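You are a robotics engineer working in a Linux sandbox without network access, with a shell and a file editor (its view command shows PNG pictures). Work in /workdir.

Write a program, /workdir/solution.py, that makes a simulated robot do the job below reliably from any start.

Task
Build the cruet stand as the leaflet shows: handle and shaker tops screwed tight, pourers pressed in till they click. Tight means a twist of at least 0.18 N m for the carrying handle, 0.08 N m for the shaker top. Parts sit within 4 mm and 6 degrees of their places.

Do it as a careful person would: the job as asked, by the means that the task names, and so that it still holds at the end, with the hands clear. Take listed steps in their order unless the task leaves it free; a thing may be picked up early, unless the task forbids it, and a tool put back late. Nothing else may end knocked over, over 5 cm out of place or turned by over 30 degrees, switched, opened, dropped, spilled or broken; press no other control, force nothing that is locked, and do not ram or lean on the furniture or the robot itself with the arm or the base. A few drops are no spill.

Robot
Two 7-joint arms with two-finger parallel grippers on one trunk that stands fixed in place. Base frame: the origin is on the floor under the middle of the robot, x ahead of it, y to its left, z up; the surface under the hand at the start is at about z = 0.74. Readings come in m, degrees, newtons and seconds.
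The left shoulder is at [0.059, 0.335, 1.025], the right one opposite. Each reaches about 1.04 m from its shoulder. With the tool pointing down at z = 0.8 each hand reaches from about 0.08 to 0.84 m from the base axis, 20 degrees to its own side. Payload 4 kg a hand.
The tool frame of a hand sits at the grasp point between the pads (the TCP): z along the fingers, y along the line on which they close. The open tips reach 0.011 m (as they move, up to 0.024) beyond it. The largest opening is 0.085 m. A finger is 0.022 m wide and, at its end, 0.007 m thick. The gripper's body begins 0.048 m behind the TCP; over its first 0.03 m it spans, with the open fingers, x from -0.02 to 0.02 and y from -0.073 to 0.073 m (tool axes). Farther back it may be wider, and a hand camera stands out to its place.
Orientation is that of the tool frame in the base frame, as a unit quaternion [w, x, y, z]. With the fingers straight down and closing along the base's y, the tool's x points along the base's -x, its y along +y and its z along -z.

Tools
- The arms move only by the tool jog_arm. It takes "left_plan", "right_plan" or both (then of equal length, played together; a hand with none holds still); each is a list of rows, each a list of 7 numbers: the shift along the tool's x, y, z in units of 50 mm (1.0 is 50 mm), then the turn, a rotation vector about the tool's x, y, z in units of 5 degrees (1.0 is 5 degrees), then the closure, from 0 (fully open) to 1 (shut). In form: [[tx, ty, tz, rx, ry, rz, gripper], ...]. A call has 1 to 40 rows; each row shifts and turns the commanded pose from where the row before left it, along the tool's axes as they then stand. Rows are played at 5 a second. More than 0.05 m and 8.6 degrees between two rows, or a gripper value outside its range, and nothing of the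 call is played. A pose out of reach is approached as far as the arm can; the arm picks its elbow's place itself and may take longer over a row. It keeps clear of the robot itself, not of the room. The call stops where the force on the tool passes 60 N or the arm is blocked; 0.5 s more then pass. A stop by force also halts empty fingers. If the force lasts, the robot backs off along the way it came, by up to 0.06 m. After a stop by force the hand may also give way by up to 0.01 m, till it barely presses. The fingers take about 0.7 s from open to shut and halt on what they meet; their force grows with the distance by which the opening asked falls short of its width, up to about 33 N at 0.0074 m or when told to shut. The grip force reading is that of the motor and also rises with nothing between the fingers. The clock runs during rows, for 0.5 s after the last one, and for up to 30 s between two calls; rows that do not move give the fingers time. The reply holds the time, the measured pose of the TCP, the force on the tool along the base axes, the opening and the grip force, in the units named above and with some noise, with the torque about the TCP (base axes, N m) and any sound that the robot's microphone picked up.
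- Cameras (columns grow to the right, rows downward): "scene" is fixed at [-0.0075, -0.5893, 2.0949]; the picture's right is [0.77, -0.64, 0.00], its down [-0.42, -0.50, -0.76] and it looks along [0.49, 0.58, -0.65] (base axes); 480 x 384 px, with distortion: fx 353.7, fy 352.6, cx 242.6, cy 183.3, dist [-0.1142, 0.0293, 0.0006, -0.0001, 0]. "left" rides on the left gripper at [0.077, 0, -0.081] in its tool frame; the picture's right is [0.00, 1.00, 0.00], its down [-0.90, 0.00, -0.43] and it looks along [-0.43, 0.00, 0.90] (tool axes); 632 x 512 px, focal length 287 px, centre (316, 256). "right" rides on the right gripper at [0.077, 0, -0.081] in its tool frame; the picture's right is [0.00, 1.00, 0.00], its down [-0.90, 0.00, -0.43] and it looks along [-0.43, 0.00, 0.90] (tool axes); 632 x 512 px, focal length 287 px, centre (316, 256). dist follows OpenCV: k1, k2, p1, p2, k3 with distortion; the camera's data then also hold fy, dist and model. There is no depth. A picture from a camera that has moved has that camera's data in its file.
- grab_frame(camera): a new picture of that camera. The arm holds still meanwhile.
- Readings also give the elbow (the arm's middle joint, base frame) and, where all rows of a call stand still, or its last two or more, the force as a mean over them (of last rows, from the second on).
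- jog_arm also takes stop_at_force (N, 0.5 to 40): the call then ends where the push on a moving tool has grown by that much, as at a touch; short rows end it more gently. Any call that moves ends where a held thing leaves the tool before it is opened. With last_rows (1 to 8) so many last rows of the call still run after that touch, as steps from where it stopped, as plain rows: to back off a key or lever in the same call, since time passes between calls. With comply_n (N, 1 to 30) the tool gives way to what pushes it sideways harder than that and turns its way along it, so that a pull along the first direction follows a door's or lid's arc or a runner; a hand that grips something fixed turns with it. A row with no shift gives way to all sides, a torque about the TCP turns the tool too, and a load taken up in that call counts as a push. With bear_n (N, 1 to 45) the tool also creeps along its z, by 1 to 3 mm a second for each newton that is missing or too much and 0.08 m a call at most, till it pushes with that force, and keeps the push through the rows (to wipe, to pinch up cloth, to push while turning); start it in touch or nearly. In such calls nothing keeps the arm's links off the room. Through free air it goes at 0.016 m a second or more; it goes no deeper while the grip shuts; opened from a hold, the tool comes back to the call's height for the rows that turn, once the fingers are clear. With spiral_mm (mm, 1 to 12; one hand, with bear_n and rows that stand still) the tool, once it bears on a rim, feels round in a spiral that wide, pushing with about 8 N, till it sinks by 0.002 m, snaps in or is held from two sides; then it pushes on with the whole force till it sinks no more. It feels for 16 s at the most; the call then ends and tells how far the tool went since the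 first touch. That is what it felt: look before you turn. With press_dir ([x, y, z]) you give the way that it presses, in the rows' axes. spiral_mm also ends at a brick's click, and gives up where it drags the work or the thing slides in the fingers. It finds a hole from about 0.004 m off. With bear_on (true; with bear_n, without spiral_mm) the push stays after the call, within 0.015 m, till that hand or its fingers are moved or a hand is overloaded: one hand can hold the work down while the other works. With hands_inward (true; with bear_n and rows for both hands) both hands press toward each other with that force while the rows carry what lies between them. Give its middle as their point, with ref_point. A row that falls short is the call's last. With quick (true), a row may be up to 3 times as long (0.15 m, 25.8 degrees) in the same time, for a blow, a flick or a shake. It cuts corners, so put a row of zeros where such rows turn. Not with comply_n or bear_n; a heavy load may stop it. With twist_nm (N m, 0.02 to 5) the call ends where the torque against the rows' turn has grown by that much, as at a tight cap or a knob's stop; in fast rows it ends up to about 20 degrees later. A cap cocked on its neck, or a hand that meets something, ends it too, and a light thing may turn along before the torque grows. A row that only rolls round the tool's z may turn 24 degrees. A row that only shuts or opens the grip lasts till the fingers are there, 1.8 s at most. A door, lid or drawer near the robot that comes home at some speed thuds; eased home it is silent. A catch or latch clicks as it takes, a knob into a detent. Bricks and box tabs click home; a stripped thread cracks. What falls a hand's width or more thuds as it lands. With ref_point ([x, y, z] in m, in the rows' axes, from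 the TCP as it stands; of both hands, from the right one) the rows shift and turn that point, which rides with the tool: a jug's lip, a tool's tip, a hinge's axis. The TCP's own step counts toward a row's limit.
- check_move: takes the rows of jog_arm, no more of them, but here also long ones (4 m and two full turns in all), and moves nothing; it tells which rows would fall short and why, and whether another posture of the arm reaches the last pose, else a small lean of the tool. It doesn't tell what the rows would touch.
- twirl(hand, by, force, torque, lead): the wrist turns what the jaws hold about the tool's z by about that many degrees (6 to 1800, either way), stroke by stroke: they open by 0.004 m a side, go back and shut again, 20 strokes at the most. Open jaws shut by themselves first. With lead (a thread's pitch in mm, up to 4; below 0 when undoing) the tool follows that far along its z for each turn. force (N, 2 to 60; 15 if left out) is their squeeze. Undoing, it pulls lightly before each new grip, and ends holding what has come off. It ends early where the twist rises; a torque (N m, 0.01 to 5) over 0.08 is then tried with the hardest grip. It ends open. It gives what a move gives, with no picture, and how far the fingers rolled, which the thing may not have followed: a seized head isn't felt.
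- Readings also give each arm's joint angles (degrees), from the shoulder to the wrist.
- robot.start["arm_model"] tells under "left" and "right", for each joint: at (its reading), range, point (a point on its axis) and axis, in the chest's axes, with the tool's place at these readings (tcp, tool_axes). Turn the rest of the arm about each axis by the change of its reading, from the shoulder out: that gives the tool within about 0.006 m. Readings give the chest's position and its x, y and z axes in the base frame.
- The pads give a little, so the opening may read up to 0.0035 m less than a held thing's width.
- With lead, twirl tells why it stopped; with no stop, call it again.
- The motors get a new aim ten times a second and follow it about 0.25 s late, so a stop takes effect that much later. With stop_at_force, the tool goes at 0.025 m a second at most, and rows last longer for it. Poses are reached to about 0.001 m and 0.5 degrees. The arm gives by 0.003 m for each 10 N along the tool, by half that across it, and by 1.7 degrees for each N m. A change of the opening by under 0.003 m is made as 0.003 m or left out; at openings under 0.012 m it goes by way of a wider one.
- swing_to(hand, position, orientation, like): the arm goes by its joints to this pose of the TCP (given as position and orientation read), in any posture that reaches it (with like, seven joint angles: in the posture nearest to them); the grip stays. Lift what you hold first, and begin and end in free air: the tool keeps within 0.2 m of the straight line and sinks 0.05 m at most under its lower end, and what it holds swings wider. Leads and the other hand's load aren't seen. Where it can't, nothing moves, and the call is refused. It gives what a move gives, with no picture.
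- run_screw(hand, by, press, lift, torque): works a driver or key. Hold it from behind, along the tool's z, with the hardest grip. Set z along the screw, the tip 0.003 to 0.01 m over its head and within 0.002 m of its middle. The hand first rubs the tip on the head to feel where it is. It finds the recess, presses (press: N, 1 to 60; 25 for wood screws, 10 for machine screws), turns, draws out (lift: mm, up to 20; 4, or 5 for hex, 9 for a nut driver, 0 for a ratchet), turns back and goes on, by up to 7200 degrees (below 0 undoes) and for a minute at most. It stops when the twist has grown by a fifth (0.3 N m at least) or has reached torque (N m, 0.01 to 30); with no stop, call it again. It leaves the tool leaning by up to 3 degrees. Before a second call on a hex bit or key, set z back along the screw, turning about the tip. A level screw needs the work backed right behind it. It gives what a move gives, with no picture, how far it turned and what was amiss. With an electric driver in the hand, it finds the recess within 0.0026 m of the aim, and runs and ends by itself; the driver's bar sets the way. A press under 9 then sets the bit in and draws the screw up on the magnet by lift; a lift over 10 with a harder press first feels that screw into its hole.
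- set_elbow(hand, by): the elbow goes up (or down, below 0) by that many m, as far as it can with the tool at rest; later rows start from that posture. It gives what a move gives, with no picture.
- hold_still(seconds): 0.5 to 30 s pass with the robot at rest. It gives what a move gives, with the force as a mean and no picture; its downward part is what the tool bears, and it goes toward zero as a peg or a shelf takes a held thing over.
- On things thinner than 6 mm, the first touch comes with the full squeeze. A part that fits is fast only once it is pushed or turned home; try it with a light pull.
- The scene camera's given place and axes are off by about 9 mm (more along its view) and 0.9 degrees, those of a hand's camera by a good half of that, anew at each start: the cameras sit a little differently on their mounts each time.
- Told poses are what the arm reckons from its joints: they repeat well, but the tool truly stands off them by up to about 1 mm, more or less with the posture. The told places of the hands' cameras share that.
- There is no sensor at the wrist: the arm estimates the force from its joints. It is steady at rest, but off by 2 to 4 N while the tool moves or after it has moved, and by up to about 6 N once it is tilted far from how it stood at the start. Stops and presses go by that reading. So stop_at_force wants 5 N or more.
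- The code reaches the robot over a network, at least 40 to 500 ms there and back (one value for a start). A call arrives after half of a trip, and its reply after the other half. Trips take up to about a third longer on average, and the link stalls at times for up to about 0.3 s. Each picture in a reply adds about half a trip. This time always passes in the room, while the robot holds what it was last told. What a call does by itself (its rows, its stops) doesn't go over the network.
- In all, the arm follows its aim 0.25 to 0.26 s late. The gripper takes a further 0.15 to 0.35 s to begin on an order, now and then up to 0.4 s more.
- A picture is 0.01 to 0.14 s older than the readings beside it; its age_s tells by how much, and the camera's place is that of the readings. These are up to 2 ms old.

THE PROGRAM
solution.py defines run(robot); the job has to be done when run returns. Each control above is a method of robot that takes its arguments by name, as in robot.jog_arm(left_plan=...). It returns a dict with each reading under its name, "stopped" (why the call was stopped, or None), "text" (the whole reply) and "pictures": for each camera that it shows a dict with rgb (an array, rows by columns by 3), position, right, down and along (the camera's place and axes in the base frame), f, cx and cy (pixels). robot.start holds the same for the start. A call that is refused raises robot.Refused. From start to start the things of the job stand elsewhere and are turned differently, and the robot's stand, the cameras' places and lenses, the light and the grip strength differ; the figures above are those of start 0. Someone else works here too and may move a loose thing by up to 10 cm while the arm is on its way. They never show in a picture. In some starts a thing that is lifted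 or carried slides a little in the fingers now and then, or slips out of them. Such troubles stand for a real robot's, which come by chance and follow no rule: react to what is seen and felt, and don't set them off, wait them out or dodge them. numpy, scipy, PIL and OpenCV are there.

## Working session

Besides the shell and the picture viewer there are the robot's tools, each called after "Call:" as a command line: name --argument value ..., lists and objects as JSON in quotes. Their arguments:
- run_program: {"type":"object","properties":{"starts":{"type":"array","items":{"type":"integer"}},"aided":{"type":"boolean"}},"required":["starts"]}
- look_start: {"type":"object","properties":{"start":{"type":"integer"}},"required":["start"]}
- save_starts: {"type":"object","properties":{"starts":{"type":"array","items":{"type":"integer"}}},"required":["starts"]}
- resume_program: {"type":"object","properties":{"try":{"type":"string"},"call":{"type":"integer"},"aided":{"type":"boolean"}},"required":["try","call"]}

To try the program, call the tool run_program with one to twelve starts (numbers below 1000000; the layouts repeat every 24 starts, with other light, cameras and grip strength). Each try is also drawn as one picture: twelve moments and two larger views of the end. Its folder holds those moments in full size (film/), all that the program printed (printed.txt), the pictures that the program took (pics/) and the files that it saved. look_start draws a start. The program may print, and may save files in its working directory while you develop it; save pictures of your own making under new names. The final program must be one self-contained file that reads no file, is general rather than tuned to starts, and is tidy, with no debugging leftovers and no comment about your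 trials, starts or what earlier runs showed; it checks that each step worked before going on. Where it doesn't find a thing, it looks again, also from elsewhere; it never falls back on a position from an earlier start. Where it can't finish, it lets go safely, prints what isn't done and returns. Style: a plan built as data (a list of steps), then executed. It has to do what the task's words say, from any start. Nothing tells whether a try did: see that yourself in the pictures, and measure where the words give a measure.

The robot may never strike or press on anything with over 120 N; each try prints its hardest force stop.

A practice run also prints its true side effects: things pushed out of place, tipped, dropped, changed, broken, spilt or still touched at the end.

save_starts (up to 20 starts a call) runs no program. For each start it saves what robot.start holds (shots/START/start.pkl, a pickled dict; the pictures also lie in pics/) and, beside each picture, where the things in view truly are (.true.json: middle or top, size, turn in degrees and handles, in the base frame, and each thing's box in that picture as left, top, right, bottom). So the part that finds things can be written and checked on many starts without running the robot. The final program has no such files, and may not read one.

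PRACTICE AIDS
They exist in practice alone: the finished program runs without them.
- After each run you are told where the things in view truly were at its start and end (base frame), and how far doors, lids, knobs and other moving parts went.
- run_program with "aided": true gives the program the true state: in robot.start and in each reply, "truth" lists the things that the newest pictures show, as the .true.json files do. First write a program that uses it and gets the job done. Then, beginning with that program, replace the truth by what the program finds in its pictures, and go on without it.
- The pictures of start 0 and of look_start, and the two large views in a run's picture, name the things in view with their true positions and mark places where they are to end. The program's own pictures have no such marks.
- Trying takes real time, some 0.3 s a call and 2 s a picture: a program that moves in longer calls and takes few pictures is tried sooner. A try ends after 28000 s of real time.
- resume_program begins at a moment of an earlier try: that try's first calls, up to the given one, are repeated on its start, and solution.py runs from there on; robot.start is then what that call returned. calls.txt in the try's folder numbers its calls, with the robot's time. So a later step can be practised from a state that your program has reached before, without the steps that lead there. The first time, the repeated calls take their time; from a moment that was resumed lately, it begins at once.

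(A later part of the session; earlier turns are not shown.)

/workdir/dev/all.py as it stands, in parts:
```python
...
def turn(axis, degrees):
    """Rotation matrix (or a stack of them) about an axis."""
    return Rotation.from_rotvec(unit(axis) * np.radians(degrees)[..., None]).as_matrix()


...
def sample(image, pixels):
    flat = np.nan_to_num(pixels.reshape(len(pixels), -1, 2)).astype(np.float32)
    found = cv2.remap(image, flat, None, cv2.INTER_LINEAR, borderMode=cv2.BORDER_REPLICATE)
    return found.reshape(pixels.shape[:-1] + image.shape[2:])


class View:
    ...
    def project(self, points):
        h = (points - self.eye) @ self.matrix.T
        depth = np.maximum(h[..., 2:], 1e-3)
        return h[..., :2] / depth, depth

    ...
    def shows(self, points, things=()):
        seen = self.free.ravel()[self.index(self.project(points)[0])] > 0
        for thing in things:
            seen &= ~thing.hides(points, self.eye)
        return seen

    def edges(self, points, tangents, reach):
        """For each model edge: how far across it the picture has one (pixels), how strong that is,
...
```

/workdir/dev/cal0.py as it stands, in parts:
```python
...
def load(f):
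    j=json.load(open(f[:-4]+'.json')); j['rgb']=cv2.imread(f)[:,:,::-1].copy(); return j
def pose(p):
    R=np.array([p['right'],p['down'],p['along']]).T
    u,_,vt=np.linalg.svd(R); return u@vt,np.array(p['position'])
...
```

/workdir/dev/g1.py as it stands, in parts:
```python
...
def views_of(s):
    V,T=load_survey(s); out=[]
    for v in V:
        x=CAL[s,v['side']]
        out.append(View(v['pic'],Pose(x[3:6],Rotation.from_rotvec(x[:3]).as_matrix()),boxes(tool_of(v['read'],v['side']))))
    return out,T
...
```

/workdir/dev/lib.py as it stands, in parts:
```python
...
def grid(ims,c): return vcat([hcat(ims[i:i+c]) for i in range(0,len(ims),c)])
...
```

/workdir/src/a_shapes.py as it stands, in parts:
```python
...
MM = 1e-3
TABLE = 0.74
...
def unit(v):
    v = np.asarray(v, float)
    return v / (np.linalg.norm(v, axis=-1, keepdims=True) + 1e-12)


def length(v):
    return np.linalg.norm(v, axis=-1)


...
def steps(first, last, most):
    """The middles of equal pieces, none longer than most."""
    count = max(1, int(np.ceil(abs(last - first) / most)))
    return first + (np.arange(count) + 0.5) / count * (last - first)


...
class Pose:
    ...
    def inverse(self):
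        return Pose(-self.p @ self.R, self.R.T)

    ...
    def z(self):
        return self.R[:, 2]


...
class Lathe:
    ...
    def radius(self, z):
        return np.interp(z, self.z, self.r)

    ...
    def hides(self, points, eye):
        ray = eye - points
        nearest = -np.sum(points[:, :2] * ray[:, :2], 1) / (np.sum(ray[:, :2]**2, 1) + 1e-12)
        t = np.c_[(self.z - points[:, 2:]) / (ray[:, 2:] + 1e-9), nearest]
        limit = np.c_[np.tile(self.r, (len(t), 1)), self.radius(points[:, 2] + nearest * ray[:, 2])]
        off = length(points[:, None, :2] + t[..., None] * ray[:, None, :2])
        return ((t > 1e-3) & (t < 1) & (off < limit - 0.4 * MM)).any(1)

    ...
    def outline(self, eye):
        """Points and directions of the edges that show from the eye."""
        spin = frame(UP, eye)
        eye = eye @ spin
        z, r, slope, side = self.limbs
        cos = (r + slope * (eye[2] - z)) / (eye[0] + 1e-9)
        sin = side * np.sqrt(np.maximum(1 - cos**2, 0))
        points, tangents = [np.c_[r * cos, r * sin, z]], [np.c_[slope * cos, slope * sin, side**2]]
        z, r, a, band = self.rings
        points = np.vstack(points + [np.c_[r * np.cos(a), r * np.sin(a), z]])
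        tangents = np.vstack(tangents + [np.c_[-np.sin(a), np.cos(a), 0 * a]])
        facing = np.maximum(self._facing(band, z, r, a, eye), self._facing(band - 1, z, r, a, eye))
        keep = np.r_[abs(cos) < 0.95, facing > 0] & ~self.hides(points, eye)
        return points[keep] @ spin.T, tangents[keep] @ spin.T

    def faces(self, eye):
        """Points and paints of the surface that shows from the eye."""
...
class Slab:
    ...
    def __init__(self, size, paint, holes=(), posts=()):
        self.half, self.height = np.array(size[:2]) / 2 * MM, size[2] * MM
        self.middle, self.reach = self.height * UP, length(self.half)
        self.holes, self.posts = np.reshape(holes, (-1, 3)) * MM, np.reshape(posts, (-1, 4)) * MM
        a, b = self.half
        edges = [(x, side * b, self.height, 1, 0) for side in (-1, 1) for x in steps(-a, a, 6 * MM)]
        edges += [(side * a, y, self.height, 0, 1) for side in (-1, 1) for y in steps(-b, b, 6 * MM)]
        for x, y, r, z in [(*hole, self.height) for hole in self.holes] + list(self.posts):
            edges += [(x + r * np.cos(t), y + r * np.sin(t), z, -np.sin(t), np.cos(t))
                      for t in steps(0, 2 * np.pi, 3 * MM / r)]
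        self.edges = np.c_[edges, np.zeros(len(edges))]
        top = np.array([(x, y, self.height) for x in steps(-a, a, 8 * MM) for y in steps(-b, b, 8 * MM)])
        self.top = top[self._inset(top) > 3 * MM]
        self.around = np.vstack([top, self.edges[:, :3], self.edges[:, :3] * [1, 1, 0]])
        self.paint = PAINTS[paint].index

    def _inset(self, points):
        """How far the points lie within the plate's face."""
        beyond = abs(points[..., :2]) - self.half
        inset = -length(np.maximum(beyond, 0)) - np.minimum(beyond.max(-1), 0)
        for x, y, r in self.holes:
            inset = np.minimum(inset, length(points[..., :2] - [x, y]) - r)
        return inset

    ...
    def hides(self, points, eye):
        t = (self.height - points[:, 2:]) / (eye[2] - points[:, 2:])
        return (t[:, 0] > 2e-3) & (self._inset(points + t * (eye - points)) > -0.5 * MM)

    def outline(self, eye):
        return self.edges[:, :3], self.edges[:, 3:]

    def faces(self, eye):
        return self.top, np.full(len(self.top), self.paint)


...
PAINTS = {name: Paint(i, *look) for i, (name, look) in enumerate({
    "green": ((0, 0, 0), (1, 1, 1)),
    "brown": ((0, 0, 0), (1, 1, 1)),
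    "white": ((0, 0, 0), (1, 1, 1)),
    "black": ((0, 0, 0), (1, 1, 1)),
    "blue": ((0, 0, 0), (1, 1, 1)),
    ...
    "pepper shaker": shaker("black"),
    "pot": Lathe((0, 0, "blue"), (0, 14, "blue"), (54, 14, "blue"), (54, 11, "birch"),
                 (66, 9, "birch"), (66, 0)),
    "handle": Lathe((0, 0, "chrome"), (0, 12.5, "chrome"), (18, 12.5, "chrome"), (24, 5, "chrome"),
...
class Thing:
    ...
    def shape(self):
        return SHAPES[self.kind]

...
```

View /workdir/v/b.png

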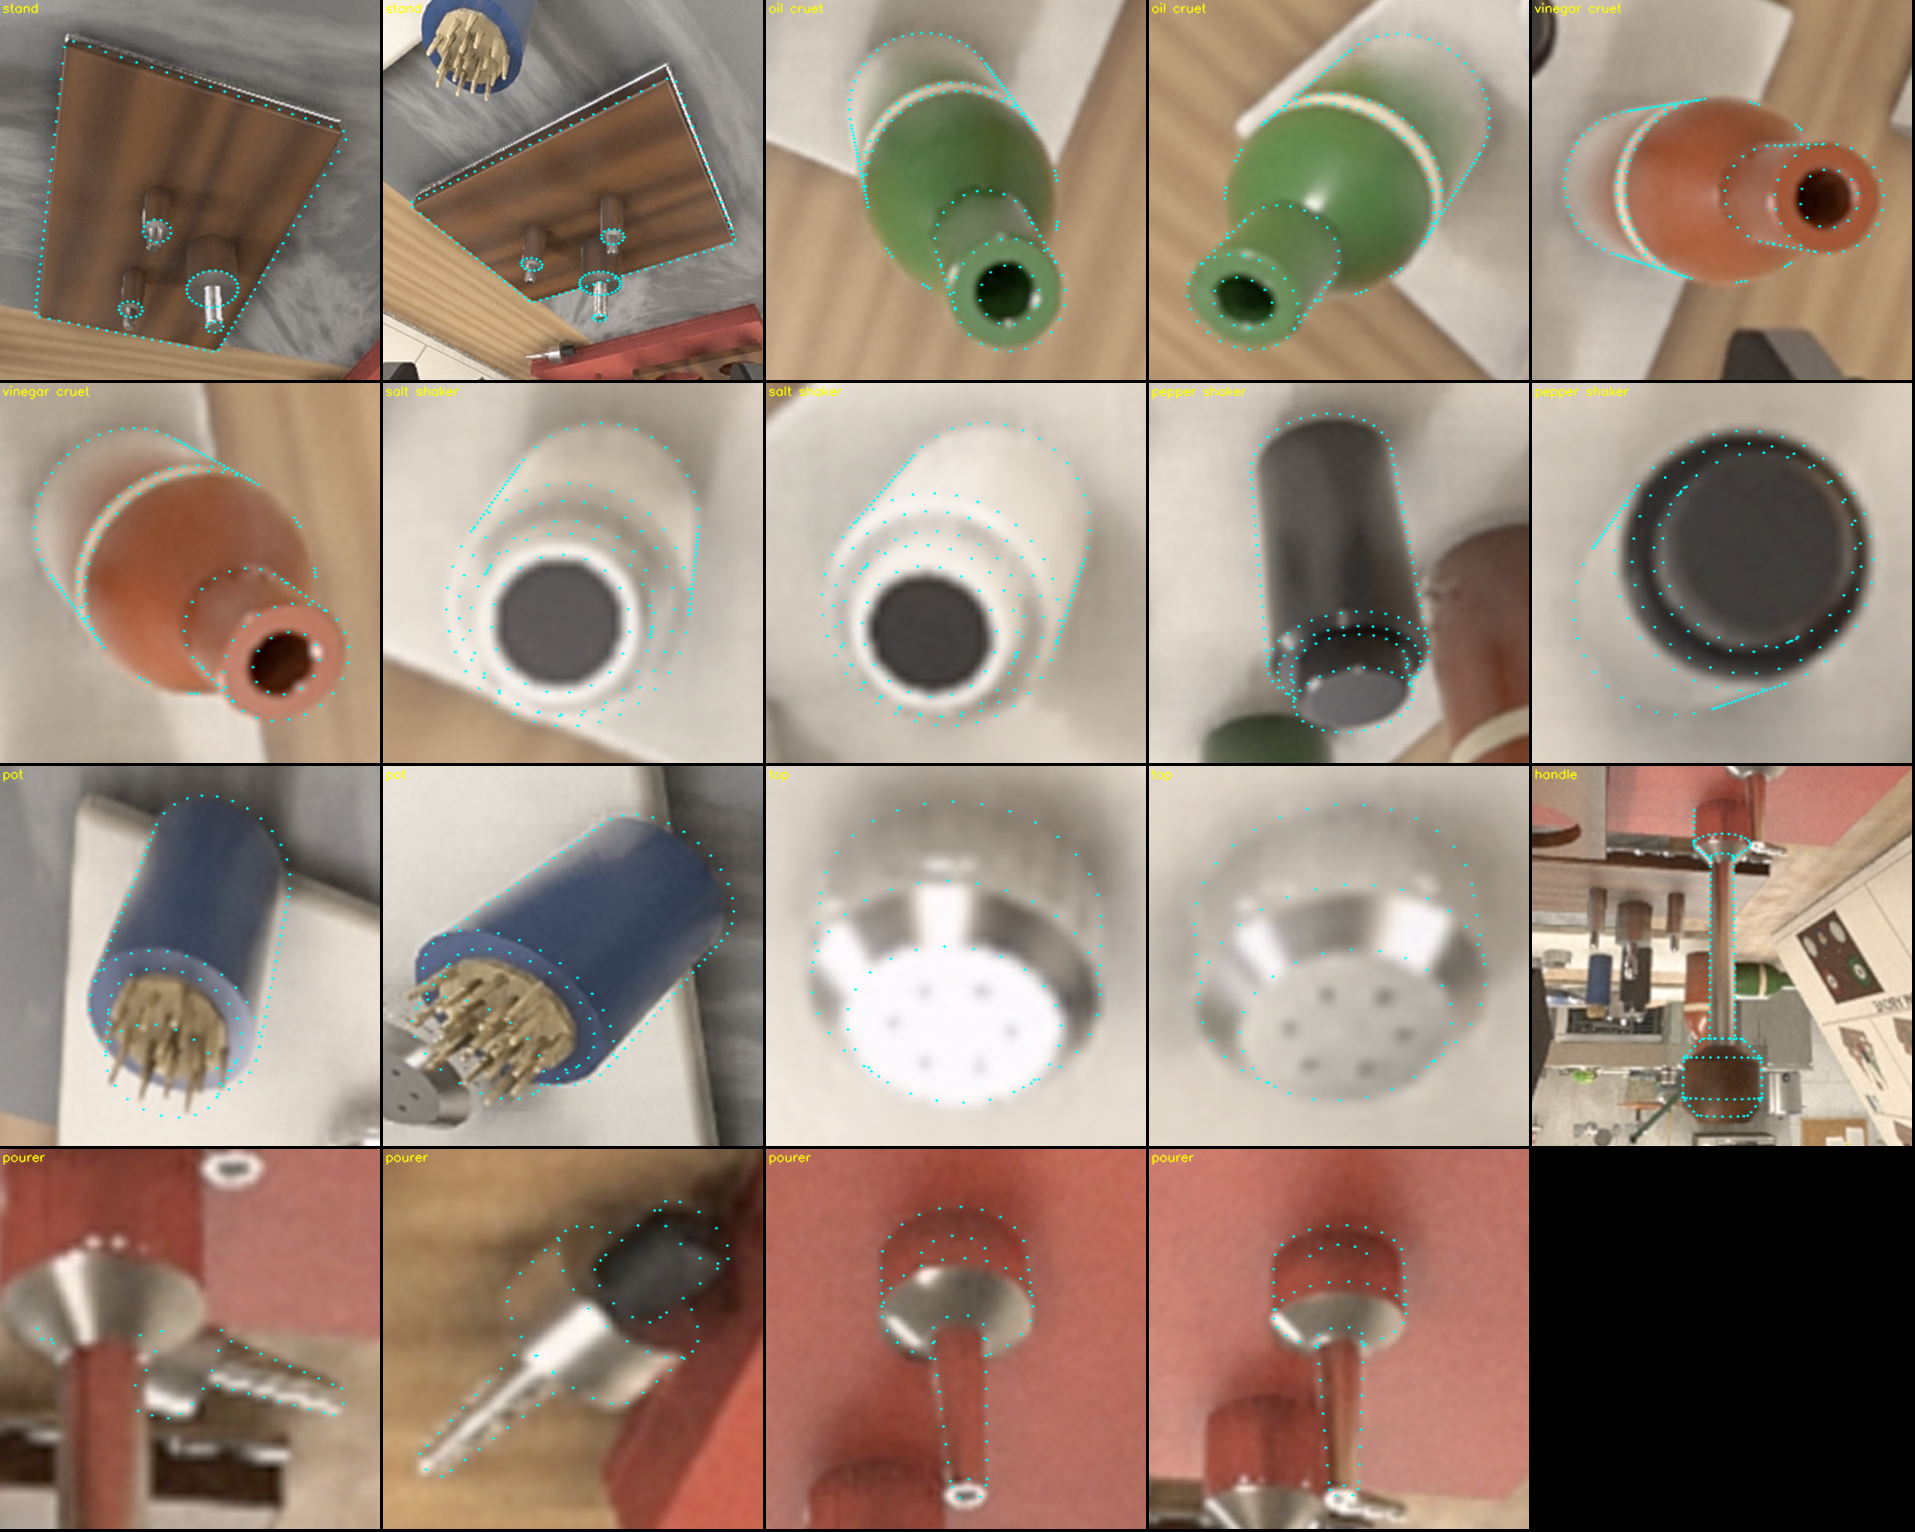

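```bash
cd /workdir; python3 - <<'EOF'
import re
s=open('src/a_shapes.py').read()
s=s.replace("""        t = np.c_[(self.z - points[:, 2:]) / (ray[:, 2:] + 1e-9), nearest]
        limit = np.c_[np.tile(self.r, (len(t), 1)), self.radius(points[:, 2] + nearest * ray[:, 2])]
""","""        t = np.c_[(self.z - points[:, 2:]) / (ray[:, 2:] + 1e-9), nearest, 1.5 * MM / length(ray)]
        limit = np.c_[np.tile(self.r, (len(t), 1)), self.radius(points[:, 2:] + t[:, -2:] * ray[:, 2:])]
""")
s=s.replace("""        \"\"\"Points and directions of the edges that show from the eye.\"\"\"
""","""        \"\"\"Points and directions of the edges that show from the eye. Faces seen at a grazing
        angle mirror what lies behind them, so their edges are left out.\"\"\"
""")
s=s.replace("""        keep = np.r_[abs(cos) < 0.95, facing > 0] & ~self.hides(points, eye)
""","""        across = length(np.cross(unit(tangents), unit(eye - points)))[:len(cos)]
        keep = np.r_[(abs(cos) < 0.95) & (across > 0.4), facing > 0.35] & ~self.hides(points, eye)
""")
s=s.replace("""(54, 14, "blue"), (54, 11, "birch"),
                 (66, 9, "birch"), (66, 0)),""","""(54, 14, "blue"), (54, 10.5, "birch"),
                 (62, 7, "birch"), (65, 3, "birch"), (66, 0)),""")
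s=s.replace("""        edges += [(side * a, y, self.height, 0, 1) for side in (-1, 1) for y in steps(-b, b, 6 * MM)]
""","""        edges += [(side * a, y, self.height, 0, 1) for side in (-1, 1) for y in steps(-b, b, 6 * MM)]
        self.skirt = np.c_[edges, np.zeros(len(edges))] * [1, 1, 0, 1, 1, 1]
""")
s=s.replace("""self.edges[:, :3], self.edges[:, :3] * [1, 1, 0]])""","""self.edges[:, :3], self.skirt[:, :3]])""")
s=s.replace("""        return self.edges[:, :3], self.edges[:, 3:]
""","""        edges = np.vstack([self.edges, self.skirt[self._inset(self.skirt[:, :3] + (
            eye - self.skirt[:, :3]) * self.height / eye[2]) < -1.5 * MM]])
        return edges[:, :3], edges[:, 3:]
""")
open('src/a_shapes.py','w').write(s)
EOF
python3 dev/g1.py; cat > dev/g3.py <<'EOF'
exec(open('/workdir/dev/g1.py').read().split("if __name__")[0])
GT=pickle.load(open('/workdir/dev/gt.pkl','rb'))
S={}; P=np.array([(x,y,TABLE) for x in steps(.25,.8,.01) for y in steps(-.55,.55,.01)])
TI={}
def feat(c):
    l=np.log(c+8.); return np.c_[l.mean(1),l[:,0]-l[:,1],l[:,2]-l[:,1]]
for s in range(24):
    views,T=views_of(s); things=[Thing(g[0],Pose(g[3],g[4])) for g in GT[s]]
    for vs in(views[:8],views[8:]):
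        C=[sample(v.rgb,v.project(P[v.shows(P)])[0][None])[0].astype(float) for v in vs]
        A=np.vstack(C); w=A[:,0]/(A[:,2]+1); lo,hi=np.percentile(w,[55,85]); tint=np.median(A[(w>lo)&(w<hi)],0)
        if s<6: print(tint,[round(np.median(c[(c[:,0]/(c[:,2]+1)>lo)&(c[:,0]/(c[:,2]+1)<hi)][:,1])) for c in C])
        k=np.array([185,145,100])/tint
        S.setdefault('table',[]).append(feat(A[(w>lo)&(w<hi)][::50]*k))
        M=P[(abs(P[:,1])<.12)&(P[:,0]>.33)&(P[:,0]<.45)]
        for v in vs:
            m=M[v.shows(M)]
            if len(m): S.setdefault('mat',[]).append(feat(sample(v.rgb,v.project(m)[0][None])[0]*k))
            for th in things:
                if length(v.eye-th.middle)>.48: continue
                pts,pa=th.shape.faces(th.pose.inverse()@v.eye); pts=th.pose@pts
                ok=v.shows(pts,[o for o in things if o is not th])
                if ok.sum()<3: continue
                f=feat(sample(v.rgb,v.project(pts[ok])[0][None])[0]*k)
                for n,p in PAINTS.items():
                    if (pa[ok]==p.index).any(): S.setdefault(n+' '+th.kind+(' L' if th.pose.z[2]<.9 else ''),[]).append(f[pa[ok]==p.index][::2])
for n in sorted(S):
    A=np.vstack(S[n]); q=np.percentile(A,[10,50,90],axis=0)
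    print(f'{n:24s}',len(A),' | '.join(' '.join(f'{x:5.2f}' for x in q[:,i]) for i in range(3)))
EOF
python3 dev/g3.py
```

```text
red board 0 24 mean [ 0.13 -0.24 -0.69  0.6 ] sd [0.93 0.62 0.48 0.05] max [1.9 1.4 2.1] minscore 0.46
white board 0 24 mean [ 0.08 -0.31 -1.93  0.7 ] sd [0.66 0.72 0.47 0.03] max [1.9 1.6 2.9] minscore 0.63
stand 0 24 mean [ 0.31 -0.24 -2.4   0.51] sd [0.75 0.68 0.79 0.04] max [2.1 1.8 4.8] minscore 0.44
rail 0 24 mean [ 0.1  -0.19 -0.68  0.68] sd [0.83 0.52 0.39 0.06] max [1.8 1.3 1.8] minscore 0.52
oil cruet 0 13 mean [-0.14 -0.2   1.1   0.53] sd [0.76 0.68 1.02 0.06] max [1.7 1.4 2.7] minscore 0.43
oil cruet 1 11 mean [ 0.71 -0.71 -0.49  0.56] sd [1.24 1.03 0.41 0.04] max [2.9 2.3 1.3] minscore 0.48
vinegar cruet 0 19 mean [-0.12 -0.41  1.41  0.53] sd [0.49 0.72 1.05 0.04] max [1.4 1.8 2.9] minscore 0.44
vinegar cruet 1 5 mean [ 0.64  0.37 -0.36  0.54] sd [1.65 1.61 0.95 0.06] max [3.2 2.7 1.5] minscore 0.47
salt shaker 0 15 mean [ 0.06 -0.51  0.09  0.47] sd [0.57 0.56 0.4  0.05] max [1.3 1.5 1.1] minscore 0.4
salt shaker 1 9 mean [-0.02  0.11 -0.55  0.58] sd [0.22 0.78 0.68 0.04] max [0.5 1.5 2.2] minscore 0.53
pepper shaker 0 21 mean [ 0.   -0.38  0.33  0.52] sd [0.44 0.67 0.59 0.05] max [1.  1.6 1.5] minscore 0.44
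pepper shaker 1 3 mean [ 0.46  0.12 -1.78  0.54] sd [1.18 0.76 0.48 0.04] max [2.  1.  2.4] minscore 0.49
pot 0 24 mean [ 0.03 -0.39  0.91  0.52] sd [0.61 0.83 0.72 0.04] max [1.5 1.9 2.5] minscore 0.42
handle 0 3 mean [ 0.44 -0.37  0.91  0.54] sd [0.79 0.36 0.33 0.03] max [1.5 0.8 1.4] minscore 0.52
handle 1 21 mean [ 0.22 -0.01 -0.29  0.51] sd [0.95 0.66 0.95 0.04] max [1.9 1.7 2.7] minscore 0.42
pourer 0 29 mean [ 0.29 -0.31 -0.15  0.57] sd [0.79 0.66 0.68 0.06] max [1.7 1.7 1.8] minscore 0.44
pourer 1 19 mean [ 0.12 -0.08  0.28  0.55] sd [0.8  0.54 0.82 0.03] max [1.7 0.9 1.5] minscore 0.48
top 0 48 mean [ 0.1  -0.13  0.44  0.58] sd [0.5  0.68 0.41 0.05] max [1.4 1.7 1.3] minscore 0.48
[156. 120.  79.] [123, 118, 119, 119, 120, 125, 107, 114]
[171. 142. 103.] [145, 138, 134, 142, 147, 144, 120, 148]
[184. 138.  93.] [138, 140, 134, 133, 147, 144, 122, 138]
[164. 130.  96.] [143, 122, 111, 128, 139, 139, 132, 126]
[186. 148. 108.] [150, 141, 141, 151, 168, 154, 135, 143]
[194. 163. 124.] [170, 159, 159, 169, 156, 177, 157, 160]
[155. 121.  85.] [116, 124, 108, 135, 147, 139, 102, 116]
[168. 141. 105.] [146, 152, 162, 152, 137, 141, 133, 128]
[174. 137.  93.] [145, 131, 126, 140, 136, 139, 136, 140]
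[152. 124.  89.] [129, 117, 114, 123, 136, 130, 120, 123]
[209. 158. 108.] [148, 157, 155, 165, 177, 171, 154, 155]
[177. 137.  92.] [151, 135, 138, 141, 142, 136, 127, 137]
birch pot                3141  4.57  4.82  5.08 |  0.11  0.17  0.20 | -0.42 -0.36 -0.18
black oil cruet          317  2.42  3.13  4.52 | -0.68 -0.46 -0.16 | -1.05 -0.73 -0.34
black pepper shaker      10211  3.76  4.21  4.81 |  0.02  0.07  0.12 | -0.16 -0.11 -0.05
black pepper shaker L    2588  3.83  4.14  4.72 |  0.03  0.07  0.12 | -0.16 -0.10 -0.05
black pourer L           922  3.51  3.92  4.24 |  0.03  0.07  0.16 | -0.15 -0.08 -0.04
black salt shaker        1437  4.03  4.41  4.98 |  0.03  0.06  0.09 | -0.15 -0.10 -0.06
black salt shaker L      40  3.63  3.71  4.70 |  0.10  0.13  0.16 | -0.21 -0.15 -0.12
black vinegar cruet      471  2.77  3.43  4.70 |  0.45  0.77  1.00 | -0.73 -0.46 -0.22
black vinegar cruet L    12  3.21  3.47  4.26 |  0.50  0.66  0.81 | -0.70 -0.48 -0.36
blue pot                 7051  4.25  4.55  5.12 | -0.13 -0.03  0.07 | -0.10  0.09  0.22
brown vinegar cruet      14683  4.27  4.52  4.80 |  0.31  0.55  0.66 | -0.50 -0.37 -0.22
brown vinegar cruet L    3656  4.21  4.54  4.95 |  0.35  0.59  0.66 | -0.50 -0.39 -0.21
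chrome handle            1117  4.27  4.70  5.19 |  0.06  0.24  0.71 | -0.22 -0.15 -0.07
chrome handle L          9253  4.45  4.91  5.40 |  0.03  0.09  0.28 | -0.17 -0.11 -0.05
chrome pourer            4220  4.27  4.78  5.49 |  0.03  0.13  0.67 | -0.19 -0.12 -0.04
chrome pourer L          3629  4.24  4.74  5.43 |  0.02  0.09  0.32 | -0.17 -0.10 -0.03
chrome top               17413  4.51  4.91  5.59 |  0.02  0.07  0.11 | -0.17 -0.13 -0.05
green oil cruet          7609  4.21  4.45  4.77 | -0.33 -0.19 -0.03 | -0.65 -0.51 -0.30
green oil cruet L        6264  4.16  4.49  4.96 | -0.36 -0.27 -0.09 | -0.70 -0.58 -0.31
mat                      50122  4.72  4.88  5.09 |  0.01  0.04  0.07 | -0.13 -0.09 -0.05
red red board            39490  3.91  4.52  4.74 |  0.60  0.72  0.78 | -0.24 -0.19 -0.14
table                    6529  4.68  4.99  5.12 |  0.21  0.23  0.26 | -0.37 -0.34 -0.30
walnut handle            626  3.95  4.24  4.48 |  0.31  0.39  0.45 | -0.51 -0.42 -0.26
walnut handle L          5345  3.88  4.24  4.60 |  0.27  0.37  0.49 | -0.48 -0.35 -0.22
walnut rail              15792  4.19  4.42  4.65 |  0.24  0.33  0.39 | -0.41 -0.31 -0.21
walnut stand             31210  4.04  4.34  4.75 |  0.15  0.31  0.38 | -0.42 -0.30 -0.12
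white oil cruet          384  4.79  5.11  5.32 | -0.00  0.09  0.12 | -0.36 -0.27 -0.23
white oil cruet L        698  5.08  5.37  5.55 |  0.01  0.06  0.11 | -0.28 -0.22 -0.16
white salt shaker        5268  4.98  5.27  5.52 |  0.04  0.08  0.10 | -0.19 -0.15 -0.09
white salt shaker L      4659  5.22  5.48  5.62 |  0.03  0.06  0.09 | -0.16 -0.13 -0.09
white vinegar cruet      781  4.83  5.12  5.40 |  0.11  0.15  0.26 | -0.31 -0.24 -0.20
white vinegar cruet L    374  5.04  5.35  5.53 |  0.05  0.12  0.18 | -0.27 -0.21 -0.15
white white board        51888  5.13  5.38  5.51 |  0.04  0.06  0.09 | -0.17 -0.14 -0.11
```

```bash
cd /workdir; cat > dev/g4.py <<'EOF'
exec(open('/workdir/dev/g1.py').read().split("if __name__")[0])
ims=[]
for s,ids in((16,(3,6,2)),(22,(9,11,2))):
    views,T=views_of(s); t=[t for t in T if t['kind']=='leaflet'][0]; print(t)
    P=Pose(np.r_[t['centre'][:2],TABLE],turn(UP,t['yaw']))
    for i in ids:
        v=views[i]; im=v.rgb[:,:,::-1].copy()
        def line(a,b,c):
            for q in v.project(P@np.linspace(a,b,40))[0]:
                if abs(q).max()<3000: cv2.circle(im,(int(q[0]),int(q[1])),1,c,-1)
        for x in(-.21,.21):
            line([x,-.0965,0],[x,.0965,0],(0,255,0))
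            for d,c in((.03,(255,0,0)),(.06,(0,0,255)),(.09,(255,0,255))): line([x,-.0965,0],[x,d,.265],c)
        line([-.21,-.0965,0],[.21,-.0965,0],(0,255,0))
        ims.append(im)
cv2.imwrite('/workdir/v/b.png',grid(ims,3))
EOF
python3 dev/g4.py
```

```text
{'name': 'cruet stand leaflet', 'centre': [0.865, 0.037, 0.873], 'size': [0.42, 0.193, 0.265], 'yaw': -92.0, 'tilt': 0, 'foot_top_z': [0.74, 1.005], 'kind': 'leaflet'}
{'name': 'cruet stand leaflet', 'centre': [0.969, 0.17, 0.873], 'size': [0.42, 0.193, 0.265], 'yaw': -92.0, 'tilt': 0, 'foot_top_z': [0.74, 1.005], 'kind': 'leaflet'}
```

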